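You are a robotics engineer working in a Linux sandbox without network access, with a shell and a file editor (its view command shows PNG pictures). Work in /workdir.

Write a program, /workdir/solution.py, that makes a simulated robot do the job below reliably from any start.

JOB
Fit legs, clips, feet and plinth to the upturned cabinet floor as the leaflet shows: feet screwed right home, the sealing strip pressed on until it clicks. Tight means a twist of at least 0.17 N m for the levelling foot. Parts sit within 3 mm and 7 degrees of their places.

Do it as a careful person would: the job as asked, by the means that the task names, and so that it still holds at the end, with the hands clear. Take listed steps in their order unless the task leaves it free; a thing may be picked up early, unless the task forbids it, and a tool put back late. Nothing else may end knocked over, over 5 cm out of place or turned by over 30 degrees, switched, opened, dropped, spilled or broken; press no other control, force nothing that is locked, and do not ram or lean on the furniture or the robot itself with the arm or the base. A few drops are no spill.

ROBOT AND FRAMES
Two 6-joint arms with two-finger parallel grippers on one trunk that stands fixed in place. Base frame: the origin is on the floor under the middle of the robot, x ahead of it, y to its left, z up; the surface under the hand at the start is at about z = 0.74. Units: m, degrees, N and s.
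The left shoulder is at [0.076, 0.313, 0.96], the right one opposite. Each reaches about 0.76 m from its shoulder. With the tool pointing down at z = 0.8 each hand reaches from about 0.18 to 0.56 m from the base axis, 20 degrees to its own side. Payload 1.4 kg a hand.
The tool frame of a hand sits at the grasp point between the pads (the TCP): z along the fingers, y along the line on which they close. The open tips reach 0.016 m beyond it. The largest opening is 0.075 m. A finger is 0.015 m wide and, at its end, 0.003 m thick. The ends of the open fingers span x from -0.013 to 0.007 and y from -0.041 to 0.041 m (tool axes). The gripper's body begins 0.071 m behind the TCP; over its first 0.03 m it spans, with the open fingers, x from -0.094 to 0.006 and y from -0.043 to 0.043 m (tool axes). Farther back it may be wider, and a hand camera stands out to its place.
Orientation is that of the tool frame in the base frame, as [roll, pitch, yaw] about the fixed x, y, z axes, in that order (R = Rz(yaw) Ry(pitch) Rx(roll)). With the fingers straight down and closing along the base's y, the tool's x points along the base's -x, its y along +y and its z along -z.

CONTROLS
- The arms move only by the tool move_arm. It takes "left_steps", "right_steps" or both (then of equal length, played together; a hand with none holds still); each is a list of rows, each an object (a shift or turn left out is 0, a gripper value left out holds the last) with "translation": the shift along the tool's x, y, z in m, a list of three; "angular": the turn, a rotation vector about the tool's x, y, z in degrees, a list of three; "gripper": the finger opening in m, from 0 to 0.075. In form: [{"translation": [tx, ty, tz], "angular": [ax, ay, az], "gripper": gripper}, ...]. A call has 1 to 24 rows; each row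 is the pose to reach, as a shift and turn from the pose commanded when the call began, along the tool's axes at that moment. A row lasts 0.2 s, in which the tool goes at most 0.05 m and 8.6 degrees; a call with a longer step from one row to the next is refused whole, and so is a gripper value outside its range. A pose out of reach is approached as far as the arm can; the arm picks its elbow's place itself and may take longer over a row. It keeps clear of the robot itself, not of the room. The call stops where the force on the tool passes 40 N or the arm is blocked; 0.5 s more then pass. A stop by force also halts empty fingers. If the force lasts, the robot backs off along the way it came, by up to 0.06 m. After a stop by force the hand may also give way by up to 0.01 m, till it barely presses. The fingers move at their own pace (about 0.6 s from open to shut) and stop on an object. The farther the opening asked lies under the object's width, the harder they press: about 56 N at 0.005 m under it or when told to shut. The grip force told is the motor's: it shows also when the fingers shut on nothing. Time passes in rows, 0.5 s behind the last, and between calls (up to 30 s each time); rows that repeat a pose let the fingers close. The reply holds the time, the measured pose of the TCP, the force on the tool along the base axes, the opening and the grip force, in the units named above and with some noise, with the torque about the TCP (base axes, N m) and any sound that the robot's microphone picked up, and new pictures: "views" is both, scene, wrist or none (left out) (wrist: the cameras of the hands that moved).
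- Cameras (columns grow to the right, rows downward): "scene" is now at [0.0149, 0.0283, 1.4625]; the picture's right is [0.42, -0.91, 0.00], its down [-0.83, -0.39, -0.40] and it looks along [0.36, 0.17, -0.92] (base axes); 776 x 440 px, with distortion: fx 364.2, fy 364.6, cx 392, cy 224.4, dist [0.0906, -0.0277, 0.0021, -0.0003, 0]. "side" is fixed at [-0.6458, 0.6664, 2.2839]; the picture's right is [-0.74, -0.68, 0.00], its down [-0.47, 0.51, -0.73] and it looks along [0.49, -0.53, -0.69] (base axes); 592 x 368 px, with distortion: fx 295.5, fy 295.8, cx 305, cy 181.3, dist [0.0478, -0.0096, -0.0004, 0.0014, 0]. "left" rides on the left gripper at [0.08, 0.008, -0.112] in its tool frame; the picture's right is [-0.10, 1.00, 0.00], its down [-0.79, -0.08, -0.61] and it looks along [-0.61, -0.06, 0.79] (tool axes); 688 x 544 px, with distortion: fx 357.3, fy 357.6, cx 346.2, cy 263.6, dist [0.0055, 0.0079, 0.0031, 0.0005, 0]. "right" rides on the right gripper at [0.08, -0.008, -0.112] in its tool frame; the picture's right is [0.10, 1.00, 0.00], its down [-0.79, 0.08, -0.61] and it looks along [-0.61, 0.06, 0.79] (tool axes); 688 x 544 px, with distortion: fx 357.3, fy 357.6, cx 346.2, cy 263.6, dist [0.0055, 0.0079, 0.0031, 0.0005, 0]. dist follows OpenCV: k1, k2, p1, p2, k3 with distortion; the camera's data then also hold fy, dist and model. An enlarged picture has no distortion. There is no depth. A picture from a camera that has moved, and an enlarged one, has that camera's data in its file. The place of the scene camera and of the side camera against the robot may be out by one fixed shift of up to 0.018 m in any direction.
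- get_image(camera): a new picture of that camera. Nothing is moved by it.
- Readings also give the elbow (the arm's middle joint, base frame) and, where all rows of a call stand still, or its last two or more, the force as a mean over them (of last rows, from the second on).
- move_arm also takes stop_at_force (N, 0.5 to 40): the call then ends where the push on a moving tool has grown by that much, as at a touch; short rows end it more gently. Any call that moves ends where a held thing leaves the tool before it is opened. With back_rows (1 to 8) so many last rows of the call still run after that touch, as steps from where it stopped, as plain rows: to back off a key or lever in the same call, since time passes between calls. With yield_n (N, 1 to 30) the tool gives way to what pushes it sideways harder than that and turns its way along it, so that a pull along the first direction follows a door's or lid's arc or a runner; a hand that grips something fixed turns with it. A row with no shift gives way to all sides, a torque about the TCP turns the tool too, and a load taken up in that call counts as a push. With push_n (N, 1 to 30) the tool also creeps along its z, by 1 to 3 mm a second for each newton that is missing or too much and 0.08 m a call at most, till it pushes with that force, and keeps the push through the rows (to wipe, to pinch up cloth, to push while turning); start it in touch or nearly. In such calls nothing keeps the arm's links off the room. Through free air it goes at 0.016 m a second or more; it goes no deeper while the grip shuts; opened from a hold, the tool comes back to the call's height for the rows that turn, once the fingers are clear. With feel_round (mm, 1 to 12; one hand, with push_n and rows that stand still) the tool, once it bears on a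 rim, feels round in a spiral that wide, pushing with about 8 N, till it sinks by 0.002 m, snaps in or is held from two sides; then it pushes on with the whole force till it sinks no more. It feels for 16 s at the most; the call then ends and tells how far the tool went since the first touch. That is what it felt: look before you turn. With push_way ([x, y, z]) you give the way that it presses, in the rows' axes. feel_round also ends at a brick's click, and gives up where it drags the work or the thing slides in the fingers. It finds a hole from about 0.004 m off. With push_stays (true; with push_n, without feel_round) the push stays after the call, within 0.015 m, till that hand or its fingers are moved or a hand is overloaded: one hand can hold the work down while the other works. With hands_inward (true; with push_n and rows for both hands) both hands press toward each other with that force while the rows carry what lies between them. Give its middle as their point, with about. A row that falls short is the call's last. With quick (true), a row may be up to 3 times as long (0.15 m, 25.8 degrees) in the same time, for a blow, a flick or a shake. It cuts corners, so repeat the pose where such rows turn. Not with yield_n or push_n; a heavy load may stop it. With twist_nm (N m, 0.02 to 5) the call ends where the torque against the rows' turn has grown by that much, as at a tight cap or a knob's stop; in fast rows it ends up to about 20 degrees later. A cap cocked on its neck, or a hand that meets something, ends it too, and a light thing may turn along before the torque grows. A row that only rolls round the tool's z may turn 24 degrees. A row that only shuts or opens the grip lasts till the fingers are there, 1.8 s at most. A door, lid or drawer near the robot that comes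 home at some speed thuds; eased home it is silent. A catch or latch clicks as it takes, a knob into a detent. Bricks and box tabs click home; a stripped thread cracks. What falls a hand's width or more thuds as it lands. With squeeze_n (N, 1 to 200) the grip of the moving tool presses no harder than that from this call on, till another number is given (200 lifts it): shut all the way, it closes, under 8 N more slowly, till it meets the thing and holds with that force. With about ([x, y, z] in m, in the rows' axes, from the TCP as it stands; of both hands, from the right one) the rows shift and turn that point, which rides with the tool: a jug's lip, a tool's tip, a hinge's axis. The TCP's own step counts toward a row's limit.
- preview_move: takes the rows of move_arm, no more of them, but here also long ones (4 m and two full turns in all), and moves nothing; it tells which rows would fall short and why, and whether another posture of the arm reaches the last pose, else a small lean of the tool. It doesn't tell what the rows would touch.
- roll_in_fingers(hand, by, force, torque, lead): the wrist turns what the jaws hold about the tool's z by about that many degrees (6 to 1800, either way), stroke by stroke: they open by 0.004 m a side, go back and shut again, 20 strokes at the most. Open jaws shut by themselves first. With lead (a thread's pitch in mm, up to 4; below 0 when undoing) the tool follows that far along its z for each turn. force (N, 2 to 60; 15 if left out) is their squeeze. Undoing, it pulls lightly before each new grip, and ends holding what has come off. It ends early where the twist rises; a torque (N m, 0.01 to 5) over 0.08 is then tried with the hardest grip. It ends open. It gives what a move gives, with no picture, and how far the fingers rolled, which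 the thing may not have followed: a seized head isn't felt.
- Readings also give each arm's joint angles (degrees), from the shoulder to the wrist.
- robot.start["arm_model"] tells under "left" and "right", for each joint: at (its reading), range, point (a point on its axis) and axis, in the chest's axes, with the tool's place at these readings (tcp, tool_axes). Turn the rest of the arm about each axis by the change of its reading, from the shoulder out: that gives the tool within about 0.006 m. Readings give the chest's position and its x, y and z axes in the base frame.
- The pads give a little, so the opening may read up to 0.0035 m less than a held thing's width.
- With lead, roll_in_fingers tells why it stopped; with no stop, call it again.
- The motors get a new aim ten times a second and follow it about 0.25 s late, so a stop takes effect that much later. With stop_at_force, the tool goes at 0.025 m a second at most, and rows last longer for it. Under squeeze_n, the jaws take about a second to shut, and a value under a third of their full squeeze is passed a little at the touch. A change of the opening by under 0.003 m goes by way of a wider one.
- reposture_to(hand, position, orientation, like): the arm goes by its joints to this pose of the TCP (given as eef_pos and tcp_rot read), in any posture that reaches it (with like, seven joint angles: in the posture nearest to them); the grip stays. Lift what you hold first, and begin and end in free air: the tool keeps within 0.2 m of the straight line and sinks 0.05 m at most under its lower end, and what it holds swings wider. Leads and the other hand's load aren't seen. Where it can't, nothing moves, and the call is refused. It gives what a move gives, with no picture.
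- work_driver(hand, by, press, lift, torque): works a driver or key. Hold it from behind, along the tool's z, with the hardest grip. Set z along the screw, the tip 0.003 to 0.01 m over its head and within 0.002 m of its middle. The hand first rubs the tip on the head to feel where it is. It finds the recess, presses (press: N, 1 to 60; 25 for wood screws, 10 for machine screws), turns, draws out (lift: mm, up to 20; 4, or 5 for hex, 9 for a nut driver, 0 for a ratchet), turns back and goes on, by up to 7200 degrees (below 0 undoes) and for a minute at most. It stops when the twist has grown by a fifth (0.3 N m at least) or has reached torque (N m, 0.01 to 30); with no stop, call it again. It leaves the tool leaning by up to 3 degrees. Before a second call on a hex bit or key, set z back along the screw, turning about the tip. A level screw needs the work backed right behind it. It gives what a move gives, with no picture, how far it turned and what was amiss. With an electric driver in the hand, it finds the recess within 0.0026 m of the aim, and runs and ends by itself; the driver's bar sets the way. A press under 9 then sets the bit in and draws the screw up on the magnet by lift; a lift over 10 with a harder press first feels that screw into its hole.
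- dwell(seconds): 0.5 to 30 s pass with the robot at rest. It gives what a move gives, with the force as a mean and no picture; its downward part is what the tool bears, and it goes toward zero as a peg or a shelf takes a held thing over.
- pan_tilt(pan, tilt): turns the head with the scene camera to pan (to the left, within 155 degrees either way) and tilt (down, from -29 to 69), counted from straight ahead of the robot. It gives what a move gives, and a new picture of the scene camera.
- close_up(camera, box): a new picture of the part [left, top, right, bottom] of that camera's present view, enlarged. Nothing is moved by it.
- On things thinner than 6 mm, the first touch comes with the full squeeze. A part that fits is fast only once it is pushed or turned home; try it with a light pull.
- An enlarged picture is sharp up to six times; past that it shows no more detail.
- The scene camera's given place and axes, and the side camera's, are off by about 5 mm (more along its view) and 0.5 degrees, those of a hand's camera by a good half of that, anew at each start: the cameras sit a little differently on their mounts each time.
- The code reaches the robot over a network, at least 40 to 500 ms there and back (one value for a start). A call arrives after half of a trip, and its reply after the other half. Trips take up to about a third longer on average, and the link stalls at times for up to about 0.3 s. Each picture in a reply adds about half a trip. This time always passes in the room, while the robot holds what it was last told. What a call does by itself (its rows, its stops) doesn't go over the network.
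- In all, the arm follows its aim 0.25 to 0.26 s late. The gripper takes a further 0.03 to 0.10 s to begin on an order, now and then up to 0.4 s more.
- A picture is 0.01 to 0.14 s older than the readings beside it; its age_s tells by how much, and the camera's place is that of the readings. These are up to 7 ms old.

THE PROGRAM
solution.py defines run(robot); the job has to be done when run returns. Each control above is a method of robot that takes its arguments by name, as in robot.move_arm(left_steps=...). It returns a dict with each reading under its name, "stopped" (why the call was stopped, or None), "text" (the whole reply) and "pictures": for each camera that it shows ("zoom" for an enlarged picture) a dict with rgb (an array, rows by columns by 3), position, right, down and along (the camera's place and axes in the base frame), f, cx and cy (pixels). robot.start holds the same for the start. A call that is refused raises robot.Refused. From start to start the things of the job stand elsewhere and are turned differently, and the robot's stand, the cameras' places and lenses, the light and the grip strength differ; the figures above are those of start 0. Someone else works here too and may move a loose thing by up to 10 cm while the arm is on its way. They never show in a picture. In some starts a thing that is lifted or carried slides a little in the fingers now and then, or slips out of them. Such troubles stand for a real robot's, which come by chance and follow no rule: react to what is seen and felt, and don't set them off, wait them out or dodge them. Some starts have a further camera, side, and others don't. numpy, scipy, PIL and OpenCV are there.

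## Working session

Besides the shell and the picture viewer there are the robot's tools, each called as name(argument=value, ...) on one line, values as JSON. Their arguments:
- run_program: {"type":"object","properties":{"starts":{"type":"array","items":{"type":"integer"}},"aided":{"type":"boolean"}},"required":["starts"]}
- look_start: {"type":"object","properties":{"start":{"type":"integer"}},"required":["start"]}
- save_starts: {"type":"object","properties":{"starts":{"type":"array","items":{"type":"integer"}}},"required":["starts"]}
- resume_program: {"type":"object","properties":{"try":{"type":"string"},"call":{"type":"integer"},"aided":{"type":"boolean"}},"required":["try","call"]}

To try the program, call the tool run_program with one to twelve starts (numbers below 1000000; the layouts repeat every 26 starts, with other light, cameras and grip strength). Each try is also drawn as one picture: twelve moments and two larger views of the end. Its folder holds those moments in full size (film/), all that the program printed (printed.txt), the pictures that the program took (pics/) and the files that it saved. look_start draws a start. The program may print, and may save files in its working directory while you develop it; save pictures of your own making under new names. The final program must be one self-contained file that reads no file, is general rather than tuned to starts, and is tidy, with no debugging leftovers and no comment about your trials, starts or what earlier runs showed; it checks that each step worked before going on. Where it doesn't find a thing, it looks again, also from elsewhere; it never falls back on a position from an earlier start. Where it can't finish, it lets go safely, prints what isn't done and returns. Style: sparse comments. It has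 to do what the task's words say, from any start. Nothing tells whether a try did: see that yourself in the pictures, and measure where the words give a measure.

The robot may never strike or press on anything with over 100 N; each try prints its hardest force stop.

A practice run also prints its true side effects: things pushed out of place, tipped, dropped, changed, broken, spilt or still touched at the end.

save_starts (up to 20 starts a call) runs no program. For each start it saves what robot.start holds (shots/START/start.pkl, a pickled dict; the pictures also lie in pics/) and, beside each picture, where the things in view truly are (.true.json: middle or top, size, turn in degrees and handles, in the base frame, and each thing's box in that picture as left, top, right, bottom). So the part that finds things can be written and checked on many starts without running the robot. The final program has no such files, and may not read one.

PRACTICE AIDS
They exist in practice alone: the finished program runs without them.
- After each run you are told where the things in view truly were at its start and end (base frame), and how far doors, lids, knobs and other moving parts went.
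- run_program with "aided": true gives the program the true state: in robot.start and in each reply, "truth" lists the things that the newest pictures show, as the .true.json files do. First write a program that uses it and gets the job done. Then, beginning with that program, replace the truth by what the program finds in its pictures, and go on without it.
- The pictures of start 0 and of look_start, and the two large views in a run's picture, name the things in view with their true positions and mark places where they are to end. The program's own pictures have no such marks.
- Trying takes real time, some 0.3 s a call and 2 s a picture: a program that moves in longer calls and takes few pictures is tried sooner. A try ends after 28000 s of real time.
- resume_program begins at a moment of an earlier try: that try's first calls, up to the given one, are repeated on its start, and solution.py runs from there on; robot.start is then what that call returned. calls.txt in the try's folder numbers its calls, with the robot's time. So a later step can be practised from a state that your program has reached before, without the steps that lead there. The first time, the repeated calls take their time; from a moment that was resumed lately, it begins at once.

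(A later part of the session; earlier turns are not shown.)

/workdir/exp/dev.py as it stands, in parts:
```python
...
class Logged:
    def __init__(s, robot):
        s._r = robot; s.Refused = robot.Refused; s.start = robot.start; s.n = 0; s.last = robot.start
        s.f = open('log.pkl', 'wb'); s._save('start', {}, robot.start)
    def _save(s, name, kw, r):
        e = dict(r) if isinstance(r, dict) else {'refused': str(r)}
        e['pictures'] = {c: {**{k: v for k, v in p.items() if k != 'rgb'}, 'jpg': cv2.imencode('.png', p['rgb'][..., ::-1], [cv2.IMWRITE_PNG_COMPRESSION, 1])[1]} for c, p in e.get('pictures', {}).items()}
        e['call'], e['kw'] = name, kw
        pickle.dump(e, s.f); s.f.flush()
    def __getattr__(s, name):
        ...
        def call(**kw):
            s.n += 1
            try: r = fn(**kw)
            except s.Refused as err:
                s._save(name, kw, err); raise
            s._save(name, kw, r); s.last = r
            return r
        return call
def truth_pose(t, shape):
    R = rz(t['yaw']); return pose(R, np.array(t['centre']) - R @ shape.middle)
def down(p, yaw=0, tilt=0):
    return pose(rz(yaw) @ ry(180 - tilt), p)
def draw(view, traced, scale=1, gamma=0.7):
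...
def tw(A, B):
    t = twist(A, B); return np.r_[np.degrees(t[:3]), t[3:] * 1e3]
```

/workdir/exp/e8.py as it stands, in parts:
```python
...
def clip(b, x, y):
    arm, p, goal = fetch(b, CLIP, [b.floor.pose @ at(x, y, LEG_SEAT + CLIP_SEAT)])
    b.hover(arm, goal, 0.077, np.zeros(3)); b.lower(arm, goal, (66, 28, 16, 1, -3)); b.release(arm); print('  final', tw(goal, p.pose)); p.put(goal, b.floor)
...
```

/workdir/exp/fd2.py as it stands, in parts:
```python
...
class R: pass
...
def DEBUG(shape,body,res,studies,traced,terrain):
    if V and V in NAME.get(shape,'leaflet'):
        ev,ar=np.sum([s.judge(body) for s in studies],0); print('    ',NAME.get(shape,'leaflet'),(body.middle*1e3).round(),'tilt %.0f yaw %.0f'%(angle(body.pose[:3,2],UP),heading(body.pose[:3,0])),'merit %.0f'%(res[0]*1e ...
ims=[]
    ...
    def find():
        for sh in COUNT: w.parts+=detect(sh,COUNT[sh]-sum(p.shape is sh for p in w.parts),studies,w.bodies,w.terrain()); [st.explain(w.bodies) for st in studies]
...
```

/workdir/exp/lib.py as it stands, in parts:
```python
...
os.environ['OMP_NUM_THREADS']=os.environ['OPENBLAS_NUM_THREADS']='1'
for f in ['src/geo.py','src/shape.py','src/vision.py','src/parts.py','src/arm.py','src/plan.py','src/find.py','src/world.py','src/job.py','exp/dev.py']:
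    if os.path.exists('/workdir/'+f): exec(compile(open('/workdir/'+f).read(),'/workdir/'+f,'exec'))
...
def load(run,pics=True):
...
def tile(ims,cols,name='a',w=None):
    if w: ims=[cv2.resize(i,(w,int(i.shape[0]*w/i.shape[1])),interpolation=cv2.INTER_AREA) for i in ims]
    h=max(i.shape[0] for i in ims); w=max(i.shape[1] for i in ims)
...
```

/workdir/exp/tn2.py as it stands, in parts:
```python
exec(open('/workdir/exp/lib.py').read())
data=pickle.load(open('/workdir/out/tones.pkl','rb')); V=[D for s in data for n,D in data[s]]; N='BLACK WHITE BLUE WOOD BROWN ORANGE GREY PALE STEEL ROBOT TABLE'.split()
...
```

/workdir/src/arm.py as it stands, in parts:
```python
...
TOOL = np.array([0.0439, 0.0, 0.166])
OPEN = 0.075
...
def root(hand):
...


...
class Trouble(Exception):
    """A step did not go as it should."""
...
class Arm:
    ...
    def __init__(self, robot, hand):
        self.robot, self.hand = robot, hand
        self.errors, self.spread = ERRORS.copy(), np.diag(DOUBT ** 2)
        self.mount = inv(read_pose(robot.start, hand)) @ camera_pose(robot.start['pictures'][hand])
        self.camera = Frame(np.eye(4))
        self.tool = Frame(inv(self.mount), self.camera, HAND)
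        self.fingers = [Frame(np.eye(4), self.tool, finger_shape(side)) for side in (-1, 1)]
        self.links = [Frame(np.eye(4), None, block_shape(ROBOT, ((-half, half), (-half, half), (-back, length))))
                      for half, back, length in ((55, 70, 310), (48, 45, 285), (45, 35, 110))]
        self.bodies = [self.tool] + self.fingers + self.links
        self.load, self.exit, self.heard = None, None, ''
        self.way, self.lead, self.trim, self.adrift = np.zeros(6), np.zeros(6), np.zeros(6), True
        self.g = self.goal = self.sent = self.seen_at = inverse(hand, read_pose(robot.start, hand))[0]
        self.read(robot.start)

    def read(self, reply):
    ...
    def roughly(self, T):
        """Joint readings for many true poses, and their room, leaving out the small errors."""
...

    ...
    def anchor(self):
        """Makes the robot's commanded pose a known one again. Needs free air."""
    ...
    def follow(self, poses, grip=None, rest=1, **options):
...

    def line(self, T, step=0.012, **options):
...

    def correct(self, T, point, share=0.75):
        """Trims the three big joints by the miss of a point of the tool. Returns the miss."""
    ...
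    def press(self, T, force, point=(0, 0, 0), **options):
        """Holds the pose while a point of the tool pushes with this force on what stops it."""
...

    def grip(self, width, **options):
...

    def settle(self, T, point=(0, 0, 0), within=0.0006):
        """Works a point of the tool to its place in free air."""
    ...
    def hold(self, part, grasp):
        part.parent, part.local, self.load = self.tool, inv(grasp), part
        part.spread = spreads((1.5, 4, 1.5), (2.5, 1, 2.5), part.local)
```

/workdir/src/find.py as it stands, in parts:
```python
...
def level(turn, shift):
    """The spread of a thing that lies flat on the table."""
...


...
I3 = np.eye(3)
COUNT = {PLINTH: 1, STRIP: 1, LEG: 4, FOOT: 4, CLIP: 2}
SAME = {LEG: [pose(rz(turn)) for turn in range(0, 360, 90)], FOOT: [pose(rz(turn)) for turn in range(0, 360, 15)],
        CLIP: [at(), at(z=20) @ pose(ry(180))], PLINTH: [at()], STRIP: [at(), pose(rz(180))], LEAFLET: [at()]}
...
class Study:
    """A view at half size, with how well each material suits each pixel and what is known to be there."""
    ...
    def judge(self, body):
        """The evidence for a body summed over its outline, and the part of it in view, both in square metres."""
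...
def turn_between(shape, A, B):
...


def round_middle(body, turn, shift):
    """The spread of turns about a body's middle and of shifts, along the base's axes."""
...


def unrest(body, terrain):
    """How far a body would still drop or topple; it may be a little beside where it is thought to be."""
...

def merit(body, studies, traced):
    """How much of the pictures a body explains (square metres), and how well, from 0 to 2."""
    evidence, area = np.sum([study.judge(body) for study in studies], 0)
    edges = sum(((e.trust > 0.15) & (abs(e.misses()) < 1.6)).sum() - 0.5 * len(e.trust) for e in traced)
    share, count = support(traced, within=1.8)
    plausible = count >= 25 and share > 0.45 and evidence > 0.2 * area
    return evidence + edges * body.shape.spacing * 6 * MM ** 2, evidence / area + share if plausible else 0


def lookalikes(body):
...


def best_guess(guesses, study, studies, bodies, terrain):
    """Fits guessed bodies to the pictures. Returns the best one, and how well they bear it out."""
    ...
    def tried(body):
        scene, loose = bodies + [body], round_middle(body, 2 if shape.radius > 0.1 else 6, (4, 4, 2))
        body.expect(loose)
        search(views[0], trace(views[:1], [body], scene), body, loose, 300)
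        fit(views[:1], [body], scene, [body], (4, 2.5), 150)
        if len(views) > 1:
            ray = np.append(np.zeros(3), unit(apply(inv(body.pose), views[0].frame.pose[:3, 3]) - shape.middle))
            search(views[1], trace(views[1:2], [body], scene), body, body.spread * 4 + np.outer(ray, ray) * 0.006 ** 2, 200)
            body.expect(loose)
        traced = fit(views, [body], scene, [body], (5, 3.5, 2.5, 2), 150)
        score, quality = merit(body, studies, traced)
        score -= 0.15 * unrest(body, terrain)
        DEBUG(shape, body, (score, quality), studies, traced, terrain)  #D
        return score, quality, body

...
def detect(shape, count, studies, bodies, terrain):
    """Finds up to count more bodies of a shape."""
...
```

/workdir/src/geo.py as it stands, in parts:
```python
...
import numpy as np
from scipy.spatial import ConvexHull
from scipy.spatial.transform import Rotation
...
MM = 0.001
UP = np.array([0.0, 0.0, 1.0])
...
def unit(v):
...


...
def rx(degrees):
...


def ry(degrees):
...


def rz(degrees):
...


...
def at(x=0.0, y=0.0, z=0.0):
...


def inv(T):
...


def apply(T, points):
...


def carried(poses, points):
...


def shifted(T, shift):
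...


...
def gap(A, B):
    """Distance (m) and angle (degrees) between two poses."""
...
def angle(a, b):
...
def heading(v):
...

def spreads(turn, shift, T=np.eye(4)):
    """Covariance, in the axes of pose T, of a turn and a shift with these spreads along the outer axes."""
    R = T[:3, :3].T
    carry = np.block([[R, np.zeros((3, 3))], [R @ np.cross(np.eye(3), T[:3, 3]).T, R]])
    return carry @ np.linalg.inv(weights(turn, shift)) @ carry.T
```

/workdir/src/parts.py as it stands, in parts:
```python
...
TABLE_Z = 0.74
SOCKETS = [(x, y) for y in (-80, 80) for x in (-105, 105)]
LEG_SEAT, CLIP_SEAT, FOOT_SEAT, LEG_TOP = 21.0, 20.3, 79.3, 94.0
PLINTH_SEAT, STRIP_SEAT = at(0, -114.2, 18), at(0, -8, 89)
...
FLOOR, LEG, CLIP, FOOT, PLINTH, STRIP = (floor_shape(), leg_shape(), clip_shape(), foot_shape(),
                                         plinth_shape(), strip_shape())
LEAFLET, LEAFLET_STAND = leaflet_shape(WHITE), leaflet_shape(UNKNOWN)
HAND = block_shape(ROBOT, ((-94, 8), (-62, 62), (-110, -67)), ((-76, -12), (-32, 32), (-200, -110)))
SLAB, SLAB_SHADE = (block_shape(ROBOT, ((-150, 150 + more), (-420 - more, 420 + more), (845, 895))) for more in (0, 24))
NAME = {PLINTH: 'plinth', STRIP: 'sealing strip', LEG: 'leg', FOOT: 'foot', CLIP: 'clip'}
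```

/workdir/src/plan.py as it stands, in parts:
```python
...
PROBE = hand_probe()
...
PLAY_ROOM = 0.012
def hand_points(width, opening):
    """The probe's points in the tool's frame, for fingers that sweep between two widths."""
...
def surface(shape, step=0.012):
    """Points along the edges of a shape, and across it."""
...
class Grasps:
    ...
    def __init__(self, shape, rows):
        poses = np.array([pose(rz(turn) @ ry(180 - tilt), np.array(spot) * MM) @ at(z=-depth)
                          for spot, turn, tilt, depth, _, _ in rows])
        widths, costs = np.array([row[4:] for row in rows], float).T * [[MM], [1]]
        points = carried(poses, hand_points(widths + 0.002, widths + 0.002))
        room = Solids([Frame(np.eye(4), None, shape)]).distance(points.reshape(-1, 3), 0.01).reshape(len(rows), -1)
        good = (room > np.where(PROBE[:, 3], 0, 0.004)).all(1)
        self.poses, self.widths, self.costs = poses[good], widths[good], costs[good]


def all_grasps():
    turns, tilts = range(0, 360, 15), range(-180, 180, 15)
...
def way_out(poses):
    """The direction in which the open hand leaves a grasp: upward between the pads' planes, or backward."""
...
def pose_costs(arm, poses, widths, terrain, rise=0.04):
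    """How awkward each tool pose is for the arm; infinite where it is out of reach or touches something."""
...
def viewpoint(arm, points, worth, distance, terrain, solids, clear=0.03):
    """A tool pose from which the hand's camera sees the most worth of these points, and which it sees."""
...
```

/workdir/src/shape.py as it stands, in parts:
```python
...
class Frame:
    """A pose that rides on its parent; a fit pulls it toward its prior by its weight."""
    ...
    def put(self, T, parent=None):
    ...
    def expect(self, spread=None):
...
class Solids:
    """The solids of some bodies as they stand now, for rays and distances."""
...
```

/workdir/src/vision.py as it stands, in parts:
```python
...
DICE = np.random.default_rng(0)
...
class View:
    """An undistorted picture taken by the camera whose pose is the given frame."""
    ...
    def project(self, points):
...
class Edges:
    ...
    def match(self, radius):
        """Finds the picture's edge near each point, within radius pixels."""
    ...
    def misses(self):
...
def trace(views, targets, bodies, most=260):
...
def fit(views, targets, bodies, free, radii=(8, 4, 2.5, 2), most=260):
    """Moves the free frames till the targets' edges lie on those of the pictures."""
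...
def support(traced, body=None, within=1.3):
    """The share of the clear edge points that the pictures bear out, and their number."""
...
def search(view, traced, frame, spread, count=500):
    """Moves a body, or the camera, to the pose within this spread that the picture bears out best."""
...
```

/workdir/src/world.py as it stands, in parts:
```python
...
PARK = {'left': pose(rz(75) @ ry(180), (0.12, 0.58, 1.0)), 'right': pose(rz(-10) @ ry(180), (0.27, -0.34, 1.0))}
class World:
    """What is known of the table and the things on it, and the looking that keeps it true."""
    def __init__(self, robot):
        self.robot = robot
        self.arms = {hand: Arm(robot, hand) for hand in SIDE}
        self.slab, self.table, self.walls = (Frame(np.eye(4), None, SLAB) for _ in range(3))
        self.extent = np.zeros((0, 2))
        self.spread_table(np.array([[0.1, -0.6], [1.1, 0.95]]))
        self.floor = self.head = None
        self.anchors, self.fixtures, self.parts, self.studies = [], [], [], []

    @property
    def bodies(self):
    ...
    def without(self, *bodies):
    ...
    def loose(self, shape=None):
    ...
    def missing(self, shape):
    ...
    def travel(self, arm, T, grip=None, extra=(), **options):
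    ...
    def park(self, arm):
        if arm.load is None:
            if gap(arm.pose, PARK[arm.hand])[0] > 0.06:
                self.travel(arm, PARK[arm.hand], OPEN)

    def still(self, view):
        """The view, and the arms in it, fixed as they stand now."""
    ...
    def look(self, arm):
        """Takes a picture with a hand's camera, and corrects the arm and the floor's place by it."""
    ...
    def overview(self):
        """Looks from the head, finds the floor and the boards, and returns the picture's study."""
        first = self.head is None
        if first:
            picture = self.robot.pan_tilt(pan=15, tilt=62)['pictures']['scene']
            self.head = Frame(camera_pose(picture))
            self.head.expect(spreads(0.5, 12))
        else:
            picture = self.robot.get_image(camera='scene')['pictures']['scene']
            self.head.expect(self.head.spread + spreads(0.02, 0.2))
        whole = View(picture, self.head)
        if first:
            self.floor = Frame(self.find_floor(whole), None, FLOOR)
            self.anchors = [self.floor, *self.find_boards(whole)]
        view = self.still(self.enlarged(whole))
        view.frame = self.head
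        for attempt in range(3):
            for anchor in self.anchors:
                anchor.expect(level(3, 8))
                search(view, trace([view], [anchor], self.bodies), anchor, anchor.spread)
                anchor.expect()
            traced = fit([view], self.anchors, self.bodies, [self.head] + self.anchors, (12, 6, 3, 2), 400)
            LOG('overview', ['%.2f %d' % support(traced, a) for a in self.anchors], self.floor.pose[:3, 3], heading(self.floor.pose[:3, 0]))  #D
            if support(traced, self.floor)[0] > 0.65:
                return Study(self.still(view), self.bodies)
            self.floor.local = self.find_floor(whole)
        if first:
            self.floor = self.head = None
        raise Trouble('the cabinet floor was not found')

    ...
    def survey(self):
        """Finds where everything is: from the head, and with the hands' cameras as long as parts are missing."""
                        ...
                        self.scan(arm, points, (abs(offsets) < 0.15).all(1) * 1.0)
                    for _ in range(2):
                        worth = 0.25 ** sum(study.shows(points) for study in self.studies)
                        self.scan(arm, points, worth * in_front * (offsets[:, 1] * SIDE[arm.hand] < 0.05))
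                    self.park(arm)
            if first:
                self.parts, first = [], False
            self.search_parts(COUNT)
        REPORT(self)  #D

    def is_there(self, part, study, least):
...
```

View /workdir/start0/pics/000_scene.png

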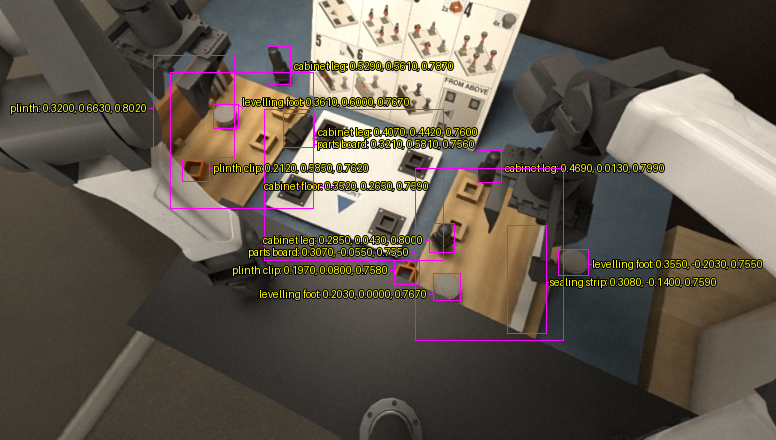

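```bash
cd /workdir && cat exp/e6.py; cat tools/dj.py; ls runs/014_start0 runs | head -60
```

```text
TABLE_SHAPE = block_shape(TABLE, ((0, 1200), (-600, 900), (-30, 0)))
NAMES = {'cabinet leg': LEG, 'plinth clip': CLIP, 'levelling foot': FOOT, 'plinth': PLINTH, 'sealing strip': STRIP}
PARK = {'left': down([0.12, 0.58, 1.0], 75), 'right': down([0.27, -0.34, 1.0], -10)}
class Bench:
    def __init__(s, robot):
        s.robot = robot; s.arms = {h: Arm(robot, h) for h in SIDE}; s.grasps = all_grasps(); s.n = 0
        s.table = Frame(at(z=740), None, TABLE_SHAPE); s.parts = []; s.boards = []; s.fitted = []
        for t in robot.start['truth']:
            if t['name'] == 'cabinet floor': s.floor = Frame(truth_pose(t, FLOOR), None, FLOOR); s.floor.expect(spreads((.01, .01, .05), (.1, .1, .01)))
            elif t['name'] == 'parts board':
                sh = board_shape(1 if t['centre'][1] > 0.2 else -1); s.boards.append(Frame(truth_pose(t, sh), None, sh)); s.boards[-1].expect(spreads((.05, .05, .5), (1, 1, .1)))
            elif t['name'] in NAMES:
                sh = NAMES[t['name']]; p = Frame(truth_pose(t, sh), None, sh); p.t = t; p.expect(spreads((2, 2, 3), (2, 2, 0.3))); s.parts.append(p)
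        x0, y0 = s.floor.pose[:2, 3] / MM
        s.fixed = [Frame(np.eye(4), None, block_shape(UNKNOWN, ((x0 + 180, x0 + 380), (y0 - 220, y0 + 215), (740, 800)), ((x0 + 220, x0 + 380), (y0 - 220, y0 + 215), (740, 880)), ((x0 + 250, x0 + 380), (y0 - 220, y0 + 215), (740, 1010)), ((-200, 135), (-400, 400), (740, 895))))]
    def things(s): return [s.floor] + s.boards + s.parts + s.fixed
    def terrain(s, *without): return Terrain([b for b in s.things() if b not in without])
    def look(s, arm, parts=(), tag=''):
        pic = arm.reply.get('pictures', {}).get(arm.hand)
        if pic is None: arm.send([arm.sent], views='wrist'); pic = arm.reply['pictures'][arm.hand]
        arm.reply = {**arm.reply, 'pictures': {}}
        arm.expect_camera(); v = View(pic, arm.camera)
        bodies = [s.table] + s.things() + arm.bodies; anchors = [s.floor] + s.boards
        for b in anchors: b.doubt((.001, .001, .03), (.1, .1, .001)); b.expect()
        cam = arm.camera; S = cam.spread; S2 = 3 * S + spreads(0.5, 2)
        search(v, trace([v], anchors, bodies), cam, S2)
        tr = fit([v], anchors, bodies, [cam] + anchors, (5, 3, 2), 400)
        print(' look', tag, 'sup %.2f %d' % support(tr), 'cam', tw(cam.prior, cam.local), 'floor', tw(s.floor.prior, s.floor.local)[2:5])
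        if support(tr)[0] > 0.6: arm.learn()
        else: arm.place_hand()
        for p in parts:
            p.expect(); search(v, trace([v], [p], bodies), p, p.spread * 2 + spreads(1, 2)); t2 = fit([v], [p], bodies, [p], (5, 3, 2)); tr += t2
            print('   part sup %.2f %d' % support(t2), tw(p.prior, p.local), 'sd', np.sqrt(np.diag(p.spread)) * [57, 57, 57, 1e3, 1e3, 1e3]); p.doubt(.3, .3)
        s.n += 1; cv2.imwrite('d%03d_%s.jpg' % (s.n, tag), draw(v, tr)[..., ::-1])
    def travel(s, arm, T, grip=None, **kw):
        path, depth = find_path(arm, arm.solve(T), s.terrain(arm.load), arm.load, arm.width if grip is None else grip)
        if depth > 0: print('path cuts', depth)
        arm.trim[:] = 0; aims = arm.aims(path)
        st = arm.send(aims + aims[-1:] * 2, grip, **kw)
        if st: print('STOP', st)
    def park(s, arm): s.travel(arm, PARK[arm.hand])
    def settle(s, arm, T, point, tol=0.0006):
        for k in range(4):
            miss = apply(T, point) - apply(arm.pose, point); print('   settle', miss * 1e3)
            if np.linalg.norm(miss[:2]) < tol and abs(miss[2]) < 0.0012: break
            arm.correct(T, point); arm.follow([T])
    def choose(s, part, goals, hands=SIDE, extra=None):
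        G = s.grasps[part.shape]; ter = s.terrain(part); best = (np.inf,)
        for h in hands:
            arm = s.arms[h]; c = pose_costs(arm, part.pose @ G.poses, G.widths, ter) + G.costs
            for k, goal in enumerate(goals):
                d = c + pose_costs(arm, goal @ G.poses, G.widths, ter); i = d.argmin(); best = min(best, (d[i], h, i, k))
        return best
    def pick(s, arm, part, i):
        G = s.grasps[part.shape]; w = G.widths[i]
        T = part.pose @ G.poses[i]; s.travel(arm, shifted(T, 0.05 * UP), OPEN, views='wrist'); s.look(arm, [part], 'pre')
        T = part.pose @ G.poses[i]
        arm.line(shifted(T, 0.02 * UP), grip=w + PLAY_ROOM); arm.correct(T=shifted(T, 0.02 * UP), point=np.zeros(3)); arm.line(T, 0.007)
        print('  at', tw(T, arm.pose), arm.force); arm.grip(0.0); print('  width %.1f force %.1f' % (arm.width * 1e3, arm.grip_force), arm.force)
        part.parent, part.local = arm.tool, inv(G.poses[i]); part.spread = spreads((1.5, 4, 1.5), (2.5, 1, 2.5), part.local); arm.load = part
        st = arm.line(shifted(T, 0.045 * UP), 0.008); print('  lifted', arm.width, arm.force, st)
    def hover(s, arm, goal, up, point):
        part = arm.load
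        s.travel(arm, shifted(goal, (up + 0.015) * UP) @ inv(part.local), views='wrist'); s.look(arm, [part], 'held')
        print('  held rel', tw(goal, part.pose))
        T = shifted(goal, (up + 0.003) * UP) @ inv(part.local); arm.line(T, 0.005); s.settle(arm, T, apply(part.local, point)); s.look(arm, [part], 'near')
        T = shifted(goal, up * UP) @ inv(part.local); arm.correct(shifted(T, 0.003 * UP), apply(part.local, point), 0.0); arm.line(T, 0.005); s.settle(arm, T, apply(part.local, point))
    def show(s, arm, goal, tag):
        t = arm.reply['text']; snd = [l for l in t.split('\n') if not l.startswith(('t:', 'left', 'right', 'chest', 'head'))]
        print('  ', tag, tw(goal, arm.load.pose), 'F', arm.force, 'M', arm.moment, 'w %.1f' % (arm.width * 1e3), snd)
    def lower(s, arm, goal, zs):
        for z in zs:
            st = arm.line(shifted(goal, z * MM * UP) @ inv(arm.load.local), 0.003); s.show(arm, goal, z)
            if st or arm.force[2] > 24: break
    def release(s, arm, w=None):
        part = arm.load; part.put(part.pose); arm.load = None
        arm.trim[:] = 0; T = arm.pose; arm.follow([T]); arm.grip(min(OPEN, arm.width + 0.016)); arm.line(shifted(T, 0.06 * UP), views='wrist')
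        if arm.adrift: arm.anchor()
        part.spread = spreads(2, 2); s.look(arm, [part], 'after')
    def truth(s, shape):
        th = s.robot.get_image(camera='scene')['truth']
        print('  truth', [(t['name'], (apply(inv(s.floor.pose), t['centre']) * 1e3).round(0), t['yaw'], t['tilt']) for t in th if (NAMES.get(t['name']) is shape or t['name'] == 'cabinet floor') and abs(apply(inv(s.floor.pose), t['centre'])[0]) < 0.14])
    def save(s, name):
        import io
        f = open(name + '.pkl', 'wb'); P = pickle.Pickler(f); known = {id(v): k for k, v in KNOWN(s.robot).items()}
        P.persistent_id = lambda o: known.get(id(o)) or (('class', o.__name__) if isinstance(o, type) and o.__name__ in ('Frame', 'Arm', 'Shape') else None)
        P.dump({k: v for k, v in s.__dict__.items() if k != 'grasps'}); f.close(); print('SAVED', name, 'call', s.robot.n)
def KNOWN(robot): return dict(robot=robot, LEG=LEG, CLIP=CLIP, FOOT=FOOT, PLINTH=PLINTH, STRIP=STRIP, FLOOR=FLOOR, HAND=HAND)
def restore(robot, path):
    U = pickle.Unpickler(open(path, 'rb')); U.persistent_load = lambda k: globals()[k[1]] if isinstance(k, tuple) else KNOWN(robot)[k]
    b = Bench.__new__(Bench); b.__dict__.update(U.load()); b.grasps = all_grasps(); return b
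def start(robot):
    b = Bench(robot)
    for a in b.arms.values(): a.anchor()
    b.park(b.arms['left']); c = b.floor.pose[:3, 3]
    for h in ('right', 'left'):
        a = b.arms[h]; sg = -SIDE[h]
        for d, yaw, tilt in (([-0.12, 0.2 * sg, 0.24], -30 * sg, 30), ([-0.1, 0.1 * sg, 0.17], 10 * sg, 5), ([-0.05, 0.17 * sg, 0.15], -80 * sg, 10)):
            T = down(c + d, yaw, tilt)
            if a.roughly(T)[1] < 5: print('skip'); continue
            b.travel(a, T, views='wrist'); b.look(a, [], 'cal')
        if h == 'right': b.park(a)
    return b
def fetch(b, shape, goals):
    opts = [(b.choose(p, goals), p) for p in b.parts if p.shape is shape and p not in b.fitted and p.t['tilt'] < 6]
    (c, h, i, k), p = min(opts, key=lambda o: o[0][0]); arm = b.arms[h]
    print('FETCH', p.t['name'], c, h, 'grasp', b.grasps[shape].poses[i][:3, 2:].T)
    for o in b.arms.values():
        if o is not arm and gap(o.pose, PARK[o.hand])[0] > 0.05: b.park(o)
    b.pick(arm, p, i); b.fitted.append(p)
    return arm, p, goals[k]
import sys,glob,cv2,numpy as np
run=sys.argv[1]; fs=[f for k in sys.argv[2].split(',') for f in sorted(glob.glob(f'/workdir/runs/{run}/d{int(k):03d}*'))]
w=int(sys.argv[3]) if len(sys.argv)>3 else 560; cols=int(sys.argv[4]) if len(sys.argv)>4 else 3
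ims=[]
for f in fs:
    i=cv2.imread(f); i=cv2.resize(i,(w,int(i.shape[0]*w/i.shape[1])),interpolation=cv2.INTER_AREA); cv2.putText(i,f.split('/')[-1][1:-4],(4,16),0,.55,(0,255,255),2); ims.append(i)
h=max(i.shape[0] for i in ims); S=np.zeros((h*((len(ims)+cols-1)//cols),w*min(cols,len(ims)),3),np.uint8)
for k,i in enumerate(ims): S[(k//cols)*h:(k//cols)*h+i.shape[0],(k%cols)*w:(k%cols)*w+w]=i
cv2.imwrite('/workdir/out/a.png',S)
runs:
003_start0
004_start0
004_start15
004_start5
005_start5
005_start7
006_start0
006_start15
006_start7
007_start0
007_start24
007_start7
008_start24
008_start7
009_start7
010_start22
010_start6
011_start6
011_start7
012_start11
012_start12
012_start18
012_start25
012_start6
012_start7
013_start21
013_start25
013_start6
013_start7
014_start0
014_start1
014_start13
014_start15
014_start2
014_start20
014_start22
014_start23
014_start24
014_start25
014_start7
014_start9

runs/014_start0:
calls.txt
d001_cal.jpg
d002_cal.jpg
d003_cal.jpg
d004_cal.jpg
d005_cal.jpg
d006_cal.jpg
film
film.png
log.pkl
out.txt
pics
printed.txt
solution.py
```

```bash
cd /workdir && python3 - <<'EOF'
import re
def sub(f,a,b,n=1):
    s=open(f).read(); assert s.count(a)>=1,(f,a); open(f,'w').write(s.replace(a,b,n))
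# grasps: kin table
sub('src/plan.py',"""        self.poses, self.widths, self.costs = poses[good], widths[good], costs[good]
""","""        self.poses, self.widths, self.costs = poses[good], widths[good], costs[good]
        tree = KDTree(self.poses.reshape(-1, 16))
        self.alike = np.array([tree.query((same @ self.poses).reshape(-1, 16))[1] for same in SAME[shape]])
""")
sub('src/geo.py',"import ConvexHull","import ConvexHull, KDTree")
sub('src/geo.py',"def spreads","def spreads")
s=open('src/geo.py').read().replace("\n\n\n\ndef spreads","\n\n\ndef spreads"); open('src/geo.py','w').write(s)
sub('src/arm.py',"""        part.parent, part.local, self.load = self.tool, inv(grasp), part
        part.spread = spreads((1.5, 4, 1.5), (2.5, 1, 2.5), part.local)""","""        part.parent, part.local, self.load, self.grasp = self.tool, inv(grasp), part, grasp
        part.expect(spreads((1.5, 4, 1.5), (2.5, 1, 2.5), part.local) + spreads((0.01, 0.01, 10 * (part.shape is LEG) + 0.01), 0.01))

    def withdraw(self, **options):
        \"\"\"Leaves the place where it worked by the way noted for that.\"\"\"
        while self.exit:
            self.line(self.exit.pop(), 0.008, **({} if self.exit else options))
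        if self.adrift:
            self.anchor()""")
sub('src/arm.py',"self.load, self.exit, self.heard = None, None, ''","self.load, self.grasp, self.exit, self.heard = None, None, [], ''")
# merit split + plinth prior
sub('src/find.py',"""    edges = sum(((e.trust > 0.15) & (abs(e.misses()) < 1.6)).sum() - 0.5 * len(e.trust) for e in traced)
    share""","""    share""")
sub('src/find.py',"evidence + edges * body.shape.spacing","evidence + edge_score(traced) * body.shape.spacing")
sub('src/find.py',"def merit(","""def edge_score(traced):
    return sum(((e.trust > 0.15) & (abs(e.misses()) < 1.6)).sum() - 0.5 * len(e.trust) for e in traced)


def merit(""")
sub('src/find.py',"""        score -= 0.15 * unrest(body, terrain)
""","""        score += 0.0004 * (shape is PLINTH) * body.pose[:3, 2] @ [0, 0.7, 1] - 0.15 * unrest(body, terrain)
""")
sub('src/world.py',"""        whole = View(picture, self.head)
        if first:""","""        whole = self.whole = View(picture, self.head)
        if first:""")
sub('src/world.py',"self.floor = self.head = None\n        self.anchors","self.floor = self.head = self.whole = None\n        self.anchors")
sub('src/world.py',"""        REPORT(self)  #D
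""","""        self.studies = []
        REPORT(self)  #D
""")
sub('src/world.py',"""        if arm.load is None:
            if gap(arm.pose, PARK[arm.hand])[0] > 0.06:
                self.travel(arm, PARK[arm.hand], OPEN)
""","""        if arm.load is None and gap(arm.pose, PARK[arm.hand])[0] > 0.06:
            self.travel(arm, PARK[arm.hand], OPEN)
""")
open('src/world.py','a').write('''
    def close_up(self, part):
        """A sharp view of a part and the floor from the head, set by the floor."""
        corners = [apply(body.pose, body.shape.corners) for body in (part, self.floor)]
        pixels, size = self.whole.project(np.concatenate(corners))[0], self.whole.size
        box = np.clip([pixels.min(0) - 6, pixels.max(0) + 6], 0, size - 1).astype(int).ravel().tolist()
        view = self.still(View(self.robot.close_up(camera='scene', box=box)['pictures']['zoom'], self.head))
        view.frame.expect(spreads(0.15, 2))
        traced = fit([view], [self.floor], self.bodies, [view.frame], (8, 4, 2), 400)
        LOG('close up', '%.2f %d' % support(traced), tw(view.frame.prior, view.frame.local))  #D
        view.traced = traced  #D
        return [view] if support(traced)[0] > 0.6 else []

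    def views_of(self, arm, part):
        return [self.look(arm)] + (self.close_up(part) if part.shape.radius > 0.1 else [])

    def refit(self, views, part, spread):
        """Fits a part to fresh views, starting within a spread of where it is. Returns how well that went."""
        search(views[0], trace(views[:1], [part], self.bodies), part, spread)
        traced = fit(views, [part], self.bodies, [part], (6, 4, 2.5, 2))
        share, count = support(traced, within=1.6)
        LOG('refit', NAME[part.shape], '%.2f %d score %.0f' % (share, count, edge_score(traced)), tw(part.prior, part.local), 'sd', np.sqrt(np.diag(part.spread)) * [57, 57, 57, 1e3, 1e3, 1e3])  #D
        for view in views: SHOT(view, traced, 'refit')  #D
        return share * (count >= 12), edge_score(traced)

    def check_load(self, arm, doubtful=False):
        """Measures how the part lies in the hand."""
        part = arm.load
        views, results = self.views_of(arm, part), []
        starts = [(arm.grasp, part.local, 2), (arm.grasp, part.local, 12)]
        starts += [(inv(local), local, 3) for local in (inv(arm.pose) @ other.pose for other in lookalikes(part))]
        for grasp, local, width in starts:
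            arm.hold(part, grasp)
            part.local = local
            share, score = self.refit(views, part, part.spread * width)
            results.append((score - (4 + 0.1 * abs(score)) * bool(results), share, grasp, part.local))
            if results[0][1] > 0.75 and not doubtful:
                break
        _, share, grasp, local = max(results, key=lambda result: result[0])
        distance, turn = gap(grasp, inv(local))
        arm.hold(part, grasp if distance < 0.006 and turn < 10 else inv(local))
        part.local = local
        if share < 0.45:
            raise Trouble(f'the {NAME[part.shape]} is not seen in the hand')

    def examine(self, arm, part, studies):
        """Finds a loose part again in a new close picture, together with the earlier ones if it has not moved."""
        shape, bodies, terrain = part.shape, self.without(part), self.terrain(part)
        study = Study(self.look(arm), bodies)
        guesses = [Frame(part.pose, None, shape)]
        if shape.radius < 0.1 or not studies:
            guesses += study.guesses(shape, study.view.project(part.middle)[0], terrain)
        studies.append(study)
        found, quality = best_guess(guesses, study, studies, bodies, terrain)
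        evidence, area = study.judge(found)
        LOG('examine', NAME[shape], 'q %.2f ev %.2f' % (quality, evidence / (area + 1e-9)), 'moved', (found.middle - part.middle) * 1e3, '%.0f deg' % turn_between(shape, found.pose, part.pose), TRUTH(found))  #D
        SHOT(study.view, (lambda t: [e.match(2) for e in t] and t)(trace([study.view], [found], bodies + [found])), 'examine')  #D
        if quality < 1.1 or evidence < 0.3 * area:
            del studies[:-1]
            found = next(iter(detect(shape, 1, studies, bodies, terrain)), None)
            if found is None:
                self.parts.remove(part)
                raise Trouble(f'the {NAME[shape]} is not where it was')
        part.local = found.local
''')
EOF
cat > src/job.py <<'EOF'


# ---------------------------------------------------------------- choosing what to do

STANDS = {LEG: [I3, ry(94)], CLIP: [I3], FOOT: [I3], PLINTH: [I3], STRIP: [I3, rx(90), rx(-90)]}
MEETINGS = np.array([(0.36, -0.05, 1.0), (0.36, 0.08, 1.0), (0.43, 0.0, 1.02), (0.4, 0.05, 0.95)])


def fewest(costs, count):
    order = np.argsort(costs)[:count]
    return order[np.isfinite(costs[order])]


class Planner:
    """Weighs the ways to take a part up and bring it to a slot: straight, by setting it down, or from hand to hand."""

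    def __init__(self, world):
        self.world, self.grasps, self.shunned = world, all_grasps(), []

    def costs(self, arm, poses, widths, terrain, rise=0.04):
        """The costs of any array of tool poses; those like a pose that gave trouble are dearer."""
        flat = poses.reshape(-1, 4, 4)
        costs = pose_costs(arm, flat, np.broadcast_to(widths, poses.shape[:-2]).ravel(), terrain, rise)
        for T in (T for other, T in self.shunned if other is arm):
            apart = np.linalg.norm((flat - T)[:, :3] / [0.5, 0.5, 0.5, 0.04], axis=(1, 2))
            costs += 6 * np.exp(-apart ** 2)
        return costs.reshape(poses.shape[:-2])

    def fitting(self, arm, slot, poses, widths, terrain):
        across = abs(slot.pose[1, 3] - root(arm.hand)[1])
        return self.costs(arm, slot.pose @ poses, widths, terrain, (slot.stages[0] + 15) * MM) + 8 * across

    def finishes(self, slots, terrain):
        """For each arm and grasp, the cost of fitting a part that is held so."""
        grasps = self.grasps[slots[0].shape]
        return {arm: grasps.costs + np.min([self.fitting(arm, slot, grasps.poses, grasps.widths, terrain)[grasps.alike]
                                            for slot in slots], (0, 1)) for arm in self.world.arms.values()}

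    def rests(self, shape, terrain, finishes):
        """Poses in which a part can be set down on a free, flat spot, and what it costs to go on from there."""
        count, grasps = 3000, self.grasps[shape]
        poses = np.array([pose(rz(DICE.uniform(0, 360)) @ STANDS[shape][i % len(STANDS[shape])]) for i in range(count)])
        poses[:, :2, 3] = np.array([0.2, self.world.floor.pose[1, 3] - 0.45]) + DICE.random((count, 2)) * [0.42, 0.9]
        spots = carried(poses, surface(shape))
        top = terrain.height(spots, 6).max(1)
        poses[:, 2, 3] = top - spots[..., 2].min(1)
        on_table = (spots[..., :2] > self.world.extent[0] + 0.03).all((1, 2))
        poses = poses[on_table & (top - terrain.height(spots).min(1) < MM) & (top < TABLE_Z + 0.02)][:250]
        onward = np.full(len(poses), 60.0)
        for arm, finish in finishes.items():
            some = fewest(finish + DICE.random(len(finish)) * 3, 70)
            again = self.costs(arm, poses[:, None] @ grasps.poses[some], grasps.widths[some], terrain)
            onward = np.minimum(onward, (again + finish[some]).min(1, initial=np.inf))
        return poses, onward + 4

    def meeting(self, shape, giver, grasp, width, terrain, finishes):
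        """The cost of handing a part over, its pose for that, and the grasp of the hand that takes it."""
        taker, grasps = self.world.other(giver), self.grasps[shape]
        finish = np.minimum(finishes[taker], finishes[giver] + 20)
        hand = Solids([Frame(grasp, None, HAND)] + [Frame(grasp @ at(0, side * (width + more) / 2 / MM), None, finger.shape)
                                                   for side, finger in zip((-1, 1), giver.fingers) for more in (0, 0.02)])
        some = fewest(finish, 500)
        points = carried(grasps.poses[some], hand_points(grasps.widths[some], grasps.widths[some] + 0.02))
        clear = np.min([hand.distance((points - back * grasps.poses[some, None, :3, 2]).reshape(-1, 3), 0.04)
                        .reshape(points.shape[:2]).min(1) for back in (0, 0.03)], 0)
        costs = np.where(clear > 0.004, finish[some] + 0.05 / np.maximum(clear, MM), np.inf)
        best = fewest(costs + DICE.random(len(costs)), 50)
        some, costs = some[best], costs[best]
        poses = np.tile(np.eye(4), (2500, 1, 1))
        poses[:, :3, :3] = Rotation.random(len(poses), random_state=DICE).as_matrix()
        poses[:, :3, 3] = DICE.choice(MEETINGS, len(poses)) - poses[:, :3, :3] @ shape.middle

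        def strain(arm, tools):
            room = np.minimum(arm.roughly(tools)[1], arm.roughly(tools @ at(z=-60))[1])
            return np.where(room > 6, 25 / np.maximum(room, 6), np.inf)

        given = strain(giver, poses @ grasp)
        poses, given = poses[fewest(given, 600)], given[fewest(given, 600)]
        costs = given[:, None] + strain(taker, poses[:, None] @ grasps.poses[some]) + costs
        for i, j in zip(*np.unravel_index(fewest(costs.ravel(), 400), costs.shape)):
            tools = poses[i] @ np.array([grasp, grasps.poses[some[j]]])
            spots = [*carried(tools, hand_points(OPEN, OPEN)), apply(poses[i], surface(shape))]
            wrists = carried(tools, -TOOL[None])
            if terrain.room(np.concatenate(spots), 0.024) > 0 and np.linalg.norm(wrists[0] - wrists[1]) > 0.16:
                return costs[i, j] + 6, poses[i], some[j]
        return np.inf, None, None

    def pick(self, part, slots, near=None, straight=False):
        """The cost, the arm and the grasp of the best way to take a part up."""
        grasps, terrain = self.grasps[part.shape], self.world.terrain(part)
        finishes, tools = self.finishes(slots, terrain), part.pose @ grasps.poses
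        takes = {arm: self.costs(arm, tools, grasps.widths, terrain) for arm in finishes}
        if near is not None:
            takes[near] += np.linalg.norm(tools[:, :3, :3] - near.pose[:3, :3], axis=(1, 2)).clip(0, 0.7) * 4 - 3
        options = [((takes[arm] + finishes[arm]).min(), arm, (takes[arm] + finishes[arm]).argmin()) for arm in takes]
        if min(option[0] for option in options) > 18 and not straight:
            rests, onward = self.rests(part.shape, terrain, finishes)
            for arm, take in takes.items():
                take = take + grasps.costs
                some = fewest(take + 2 * DICE.random(len(take)), 40)
                puts = self.costs(arm, rests[:, None] @ grasps.poses[some], grasps.widths[some], terrain)
                options += [(take[i] + cost, arm, i) for i, cost in zip(some, (puts + onward[:, None]).min(0, initial=np.inf))]
                options += [(take[i] + self.meeting(part.shape, arm, grasps.poses[i], grasps.widths[i], terrain, finishes)[0],
                             arm, i) for i in some[:16:2]]
        return min(options, key=lambda option: option[0])

    def scoop(self, part):
        """For a plinth that lies on its brackets: the arm, its pose with one fingertip under an edge, and the grasp."""
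        terrain, options = self.world.terrain(part), []
        for arm, edge, x, dip, flip in itertools.product(self.world.arms.values(), (0, 100), range(-60, 61, 15),
                                                         range(24, 47, 4), (0, 180)):
            way = unit((50 - edge) * part.pose[:3, 2] * [1, 1, 0])
            R = np.stack([np.cross(UP, way), UP, way], 1) @ rx(dip)
            tip = np.append(apply(part.pose, np.array([x, 0, edge]) * MM)[:2], TABLE_Z + 0.0045) + 0.012 * way
            T = pose(R, tip) @ at(0, OPEN / 2 / MM, -14.7) @ pose(rz(flip))
            spots = np.concatenate([apply(shifted(T, -back * way), hand_points(OPEN, OPEN)[PROBE[:, 2] < 0]) for back in (0, 0.02)])
            room = min(arm.roughly(T)[1], arm.roughly(shifted(T, 0.05 * UP - 0.02 * way))[1])
            if room > 3 and terrain.room(spots, 0.002) > 0:
                grasps = [at(x, -8, abs(edge - 8)) @ pose(ry(1.8 * edge) @ rz(turn)) for turn in (0, 180)]
                grasp = min(grasps, key=lambda grasp: gap(part.pose @ grasp, T)[1])
                options.append((dip / 6 + abs(x) / 25 + 12 / room - 100 * terrain.room(spots, 0.002), arm, T, way, grasp))
        if not options:
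            raise Trouble('no finger fits under the plinth')
        return min(options, key=lambda option: option[0])[1:]

    def strokes(self, foot):
        """The arm that can turn a foot farthest in one stroke, and the grasps along that stroke."""
        terrain, options = self.world.terrain(foot), []
        for arm, tilt in itertools.product(self.world.arms.values(), range(-60, 61, 10)):
            grasps = np.array([at(z=24) @ pose(rz(-turn) @ ry(180 - tilt)) @ at(z=-3) for turn in range(0, 360, 6)])
            tools = pose(None, foot.pose[:3, 3]) @ grasps
            good = np.tile((self.costs(arm, tools, 0.055, terrain, 0.03) < 9) & (arm.roughly(tools)[1] > 7), 2)
            for first in range(len(grasps)):
                count = np.append(good[first:first + 40], False).argmin()
                options.append((count * (1 - abs(tilt) / 200), arm, np.roll(grasps, -first, 0)[:count]))
        _, arm, grasps = max(options, key=lambda option: option[0])
        if len(grasps) < 6:
            raise Trouble('no hand can turn the foot')
        return arm, grasps


# ---------------------------------------------------------------- the job

THREAD, PITCH = 9.0, 3.0
STAGES = {LEG: (20, 12, 1, -3), CLIP: (77, 66, 28, 16, 1, -3), FOOT: (9, 3, -2), PLINTH: (34, 23, 12, 1, -4),
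          STRIP: (15, 6)}


class Slot:
    """A part's place on the floor. It is lowered there through the stages (mm); a foot or strip is then made fast."""

    def __init__(self, world, shape, seat):
        self.world, self.shape, self.seat, self.stages = world, shape, seat, STAGES[shape]
        self.fill(None)

    def fill(self, part):
        self.part, self.turned, self.done = part, 0.0, part is not None and self.shape not in (FOOT, STRIP)
        if part is not None:
            part.put(self.pose, self.world.floor)

    @property
    def pose(self):
        return self.world.floor.pose @ self.seat @ at(z=THREAD * (self.shape is FOOT))

    def holds(self, part):
        offset = apply(inv(self.pose), part.middle) / MM - part.shape.middle / MM
        low, high = {FOOT: (-THREAD - 3, 3), STRIP: (-3, 9)}.get(self.shape, (-3, 3))
        return (np.linalg.norm(offset[:2]) < 3 and low < offset[2] < high
                and turn_between(self.shape, part.pose, self.pose) < 7 + 3 * (self.shape is FOOT))


class Job:
    def __init__(self, robot):
        self.world = World(robot)
        self.planner = Planner(self.world)
        self.slots, self.attempt = [], None
        for shape, seats in ((LEG, [at(x, y, LEG_SEAT) for x, y in SOCKETS]),
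                             (CLIP, [at(x, y, LEG_SEAT + CLIP_SEAT) for x, y in SOCKETS[:2]]),
                             (FOOT, [at(x, y, LEG_SEAT + FOOT_SEAT) for x, y in SOCKETS]),
                             (PLINTH, [PLINTH_SEAT]), (STRIP, [PLINTH_SEAT @ STRIP_SEAT])):
            self.slots += [Slot(self.world, shape, seat) for seat in seats]

    def take_stock(self):
        self.world.survey()
        for slot in self.slots:
            if slot.part not in self.world.parts:
                slot.fill(next((part for part in self.world.loose(slot.shape) if slot.holds(part)), None))

    def advance(self):
        """Does the next step in the leaflet's order."""
        shape = next(slot.shape for slot in self.slots if not slot.done)
        slots = [slot for slot in self.slots if slot.shape is shape and not slot.done]
        laden = [arm for arm in self.world.arms.values() if arm.load is not None]
        started = [slot for slot in slots if slot.part is not None]
        if laden:
            self.deliver(laden[0], slots)
        elif started:
            (self.screw if shape is FOOT else self.click)(started[0])
        else:
            self.fetch(slots)

    def fetch(self, slots):
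        world, planner, shape = self.world, self.planner, slots[0].shape
        if not world.loose(shape):
            raise Trouble(f'no {NAME[shape]} is to be seen')
        for straight in (True, False):
            (cost, arm, _), part = min(((planner.pick(part, slots, straight=straight), part) for part in world.loose(shape)),
                                       key=lambda plan: plan[0][0])
            if cost < 18:
                break
        LOG('FETCH', NAME[shape], part.middle, arm.hand, 'cost %.1f' % cost, TRUTH(part))  #D
        if not np.isfinite(cost):
            arm = min(world.arms.values(), key=lambda arm: np.linalg.norm(part.middle - root(arm.hand)))
        world.park(world.other(arm))
        points, studies = apply(part.pose, surface(shape)), []
        T, _ = viewpoint(arm, points, np.ones(len(points)), 0.15 + part.shape.radius, world.terrain(mover=arm),
                         Solids(world.without(part)))
        if T is not None:
            world.travel(arm, T, OPEN, views='wrist')
            world.examine(arm, part, studies)
        if shape is PLINTH and part.pose[2, 1] < -0.8:
            return self.scoop(part, studies)
        near = None
        for _ in range(5):
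            cost, arm, index = planner.pick(part, slots, near)
            if not np.isfinite(cost):
                raise Trouble(f'no way to take up the {NAME[shape]}')
            grasp, width = planner.grasps[shape].poses[index], planner.grasps[shape].widths[index]
            above = shifted(part.pose @ grasp, 0.05 * way_out(part.pose @ grasp))
            distance, turn = gap(arm.pose, above)
            LOG('plan', arm.hand, 'cost %.1f' % cost, 'grasp', grasp[:3, 3] * 1e3, 'tilt in part %.0f world %.0f' % (angle(grasp[:3, 2], -UP), angle(above[:3, 2], -UP)), 'gap %.0f %.0f' % (distance * 1e3, turn))  #D
            self.attempt = arm, part.pose @ grasp
            if near is arm and distance < 0.025 and turn < 25:
                return self.take(arm, part, grasp, width)
            world.park(world.other(arm))
            world.travel(arm, above, OPEN, views='wrist')
            world.examine(arm, part, studies)
            near = arm
        raise Trouble(f'the {NAME[shape]} does not hold still')

    def take(self, arm, part, grasp, width):
        T = part.pose @ grasp
        above, close = (shifted(T, rise * way_out(T)) for rise in (0.05, 0.025))
        arm.line(above, grip=width + PLAY_ROOM, rest=0)
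        arm.exit = [above]
        arm.line(close)
        arm.correct(close, np.zeros(3))
        arm.line(T, 0.007)
        LOG('at', tw(T, arm.pose), arm.force)  #D
        if np.linalg.norm(arm.pose[:3, 3] - T[:3, 3]) > 0.006:
            raise Trouble(f'the fingers did not get round the {NAME[part.shape]}')
        self.shut(arm, part, grasp, width)
        self.lift(arm)

    def shut(self, arm, part, grasp, width):
        arm.grip(0.0)
        LOG('shut %.1f of %.1f' % (arm.width * 1e3, width * 1e3), arm.grip_force, arm.force)  #D
        if not -0.005 < arm.width - width < 0.003:
            raise Trouble(f'the fingers did not shut on the {NAME[part.shape]} as they should')
        arm.hold(part, grasp)

    def lift(self, arm):
        spots = apply(arm.load.pose, surface(arm.load.shape))
        buried = (self.world.terrain().height(spots, 2) - spots[:, 2]).max()
        arm.exit = [shifted(arm.pose, np.clip(buried + 0.015, 0.045, 0.1) * UP)]
        arm.withdraw(views='wrist')
        self.world.check_load(arm)

    def scoop(self, part, studies):
        world = self.world
        for _ in range(2):
            arm, T, way, grasp = self.planner.scoop(part)
            above = shifted(T, 0.05 * UP - 0.02 * way)
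            if gap(arm.pose, above)[0] > 0.015:
                world.park(world.other(arm))
                world.travel(arm, above, OPEN, views='wrist')
                world.examine(arm, part, studies)
        arm, T, way, grasp = self.planner.scoop(part)
        before = shifted(T, -0.02 * way)
        arm.exit = [shifted(before, 0.05 * UP), shifted(before, 0.004 * UP)]
        arm.line(arm.exit[1])
        arm.settle(arm.exit[1])
        arm.line(before, 0.003)
        arm.line(T, 0.004)
        LOG('under', tw(T, arm.pose), arm.force)  #D
        arm.grip(0.0)
        LOG('shut %.1f' % (arm.width * 1e3), arm.grip_force, arm.force)  #D
        if not 0.012 < arm.width < 0.026:
            raise Trouble('the fingers did not shut on the plinth as they should')
        arm.hold(part, grasp)
        arm.exit = [shifted(T, 0.07 * UP)]
        arm.withdraw(views='wrist')
        world.check_load(arm)

    def deliver(self, arm, slots):
        world, planner, part = self.world, self.planner, arm.load
        terrain, shape = world.terrain(), part.shape
        world.park(world.other(arm))
        slots = [slot for slot in slots if slot.shape is shape and slot.part is None]
        same, options = np.array(SAME[shape]), []
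        for slot in slots:
            costs = planner.fitting(arm, slot, same @ arm.grasp, arm.width + 0.002, terrain)
            options.append((costs.min(), self.insert, slot, same[costs.argmin()]))
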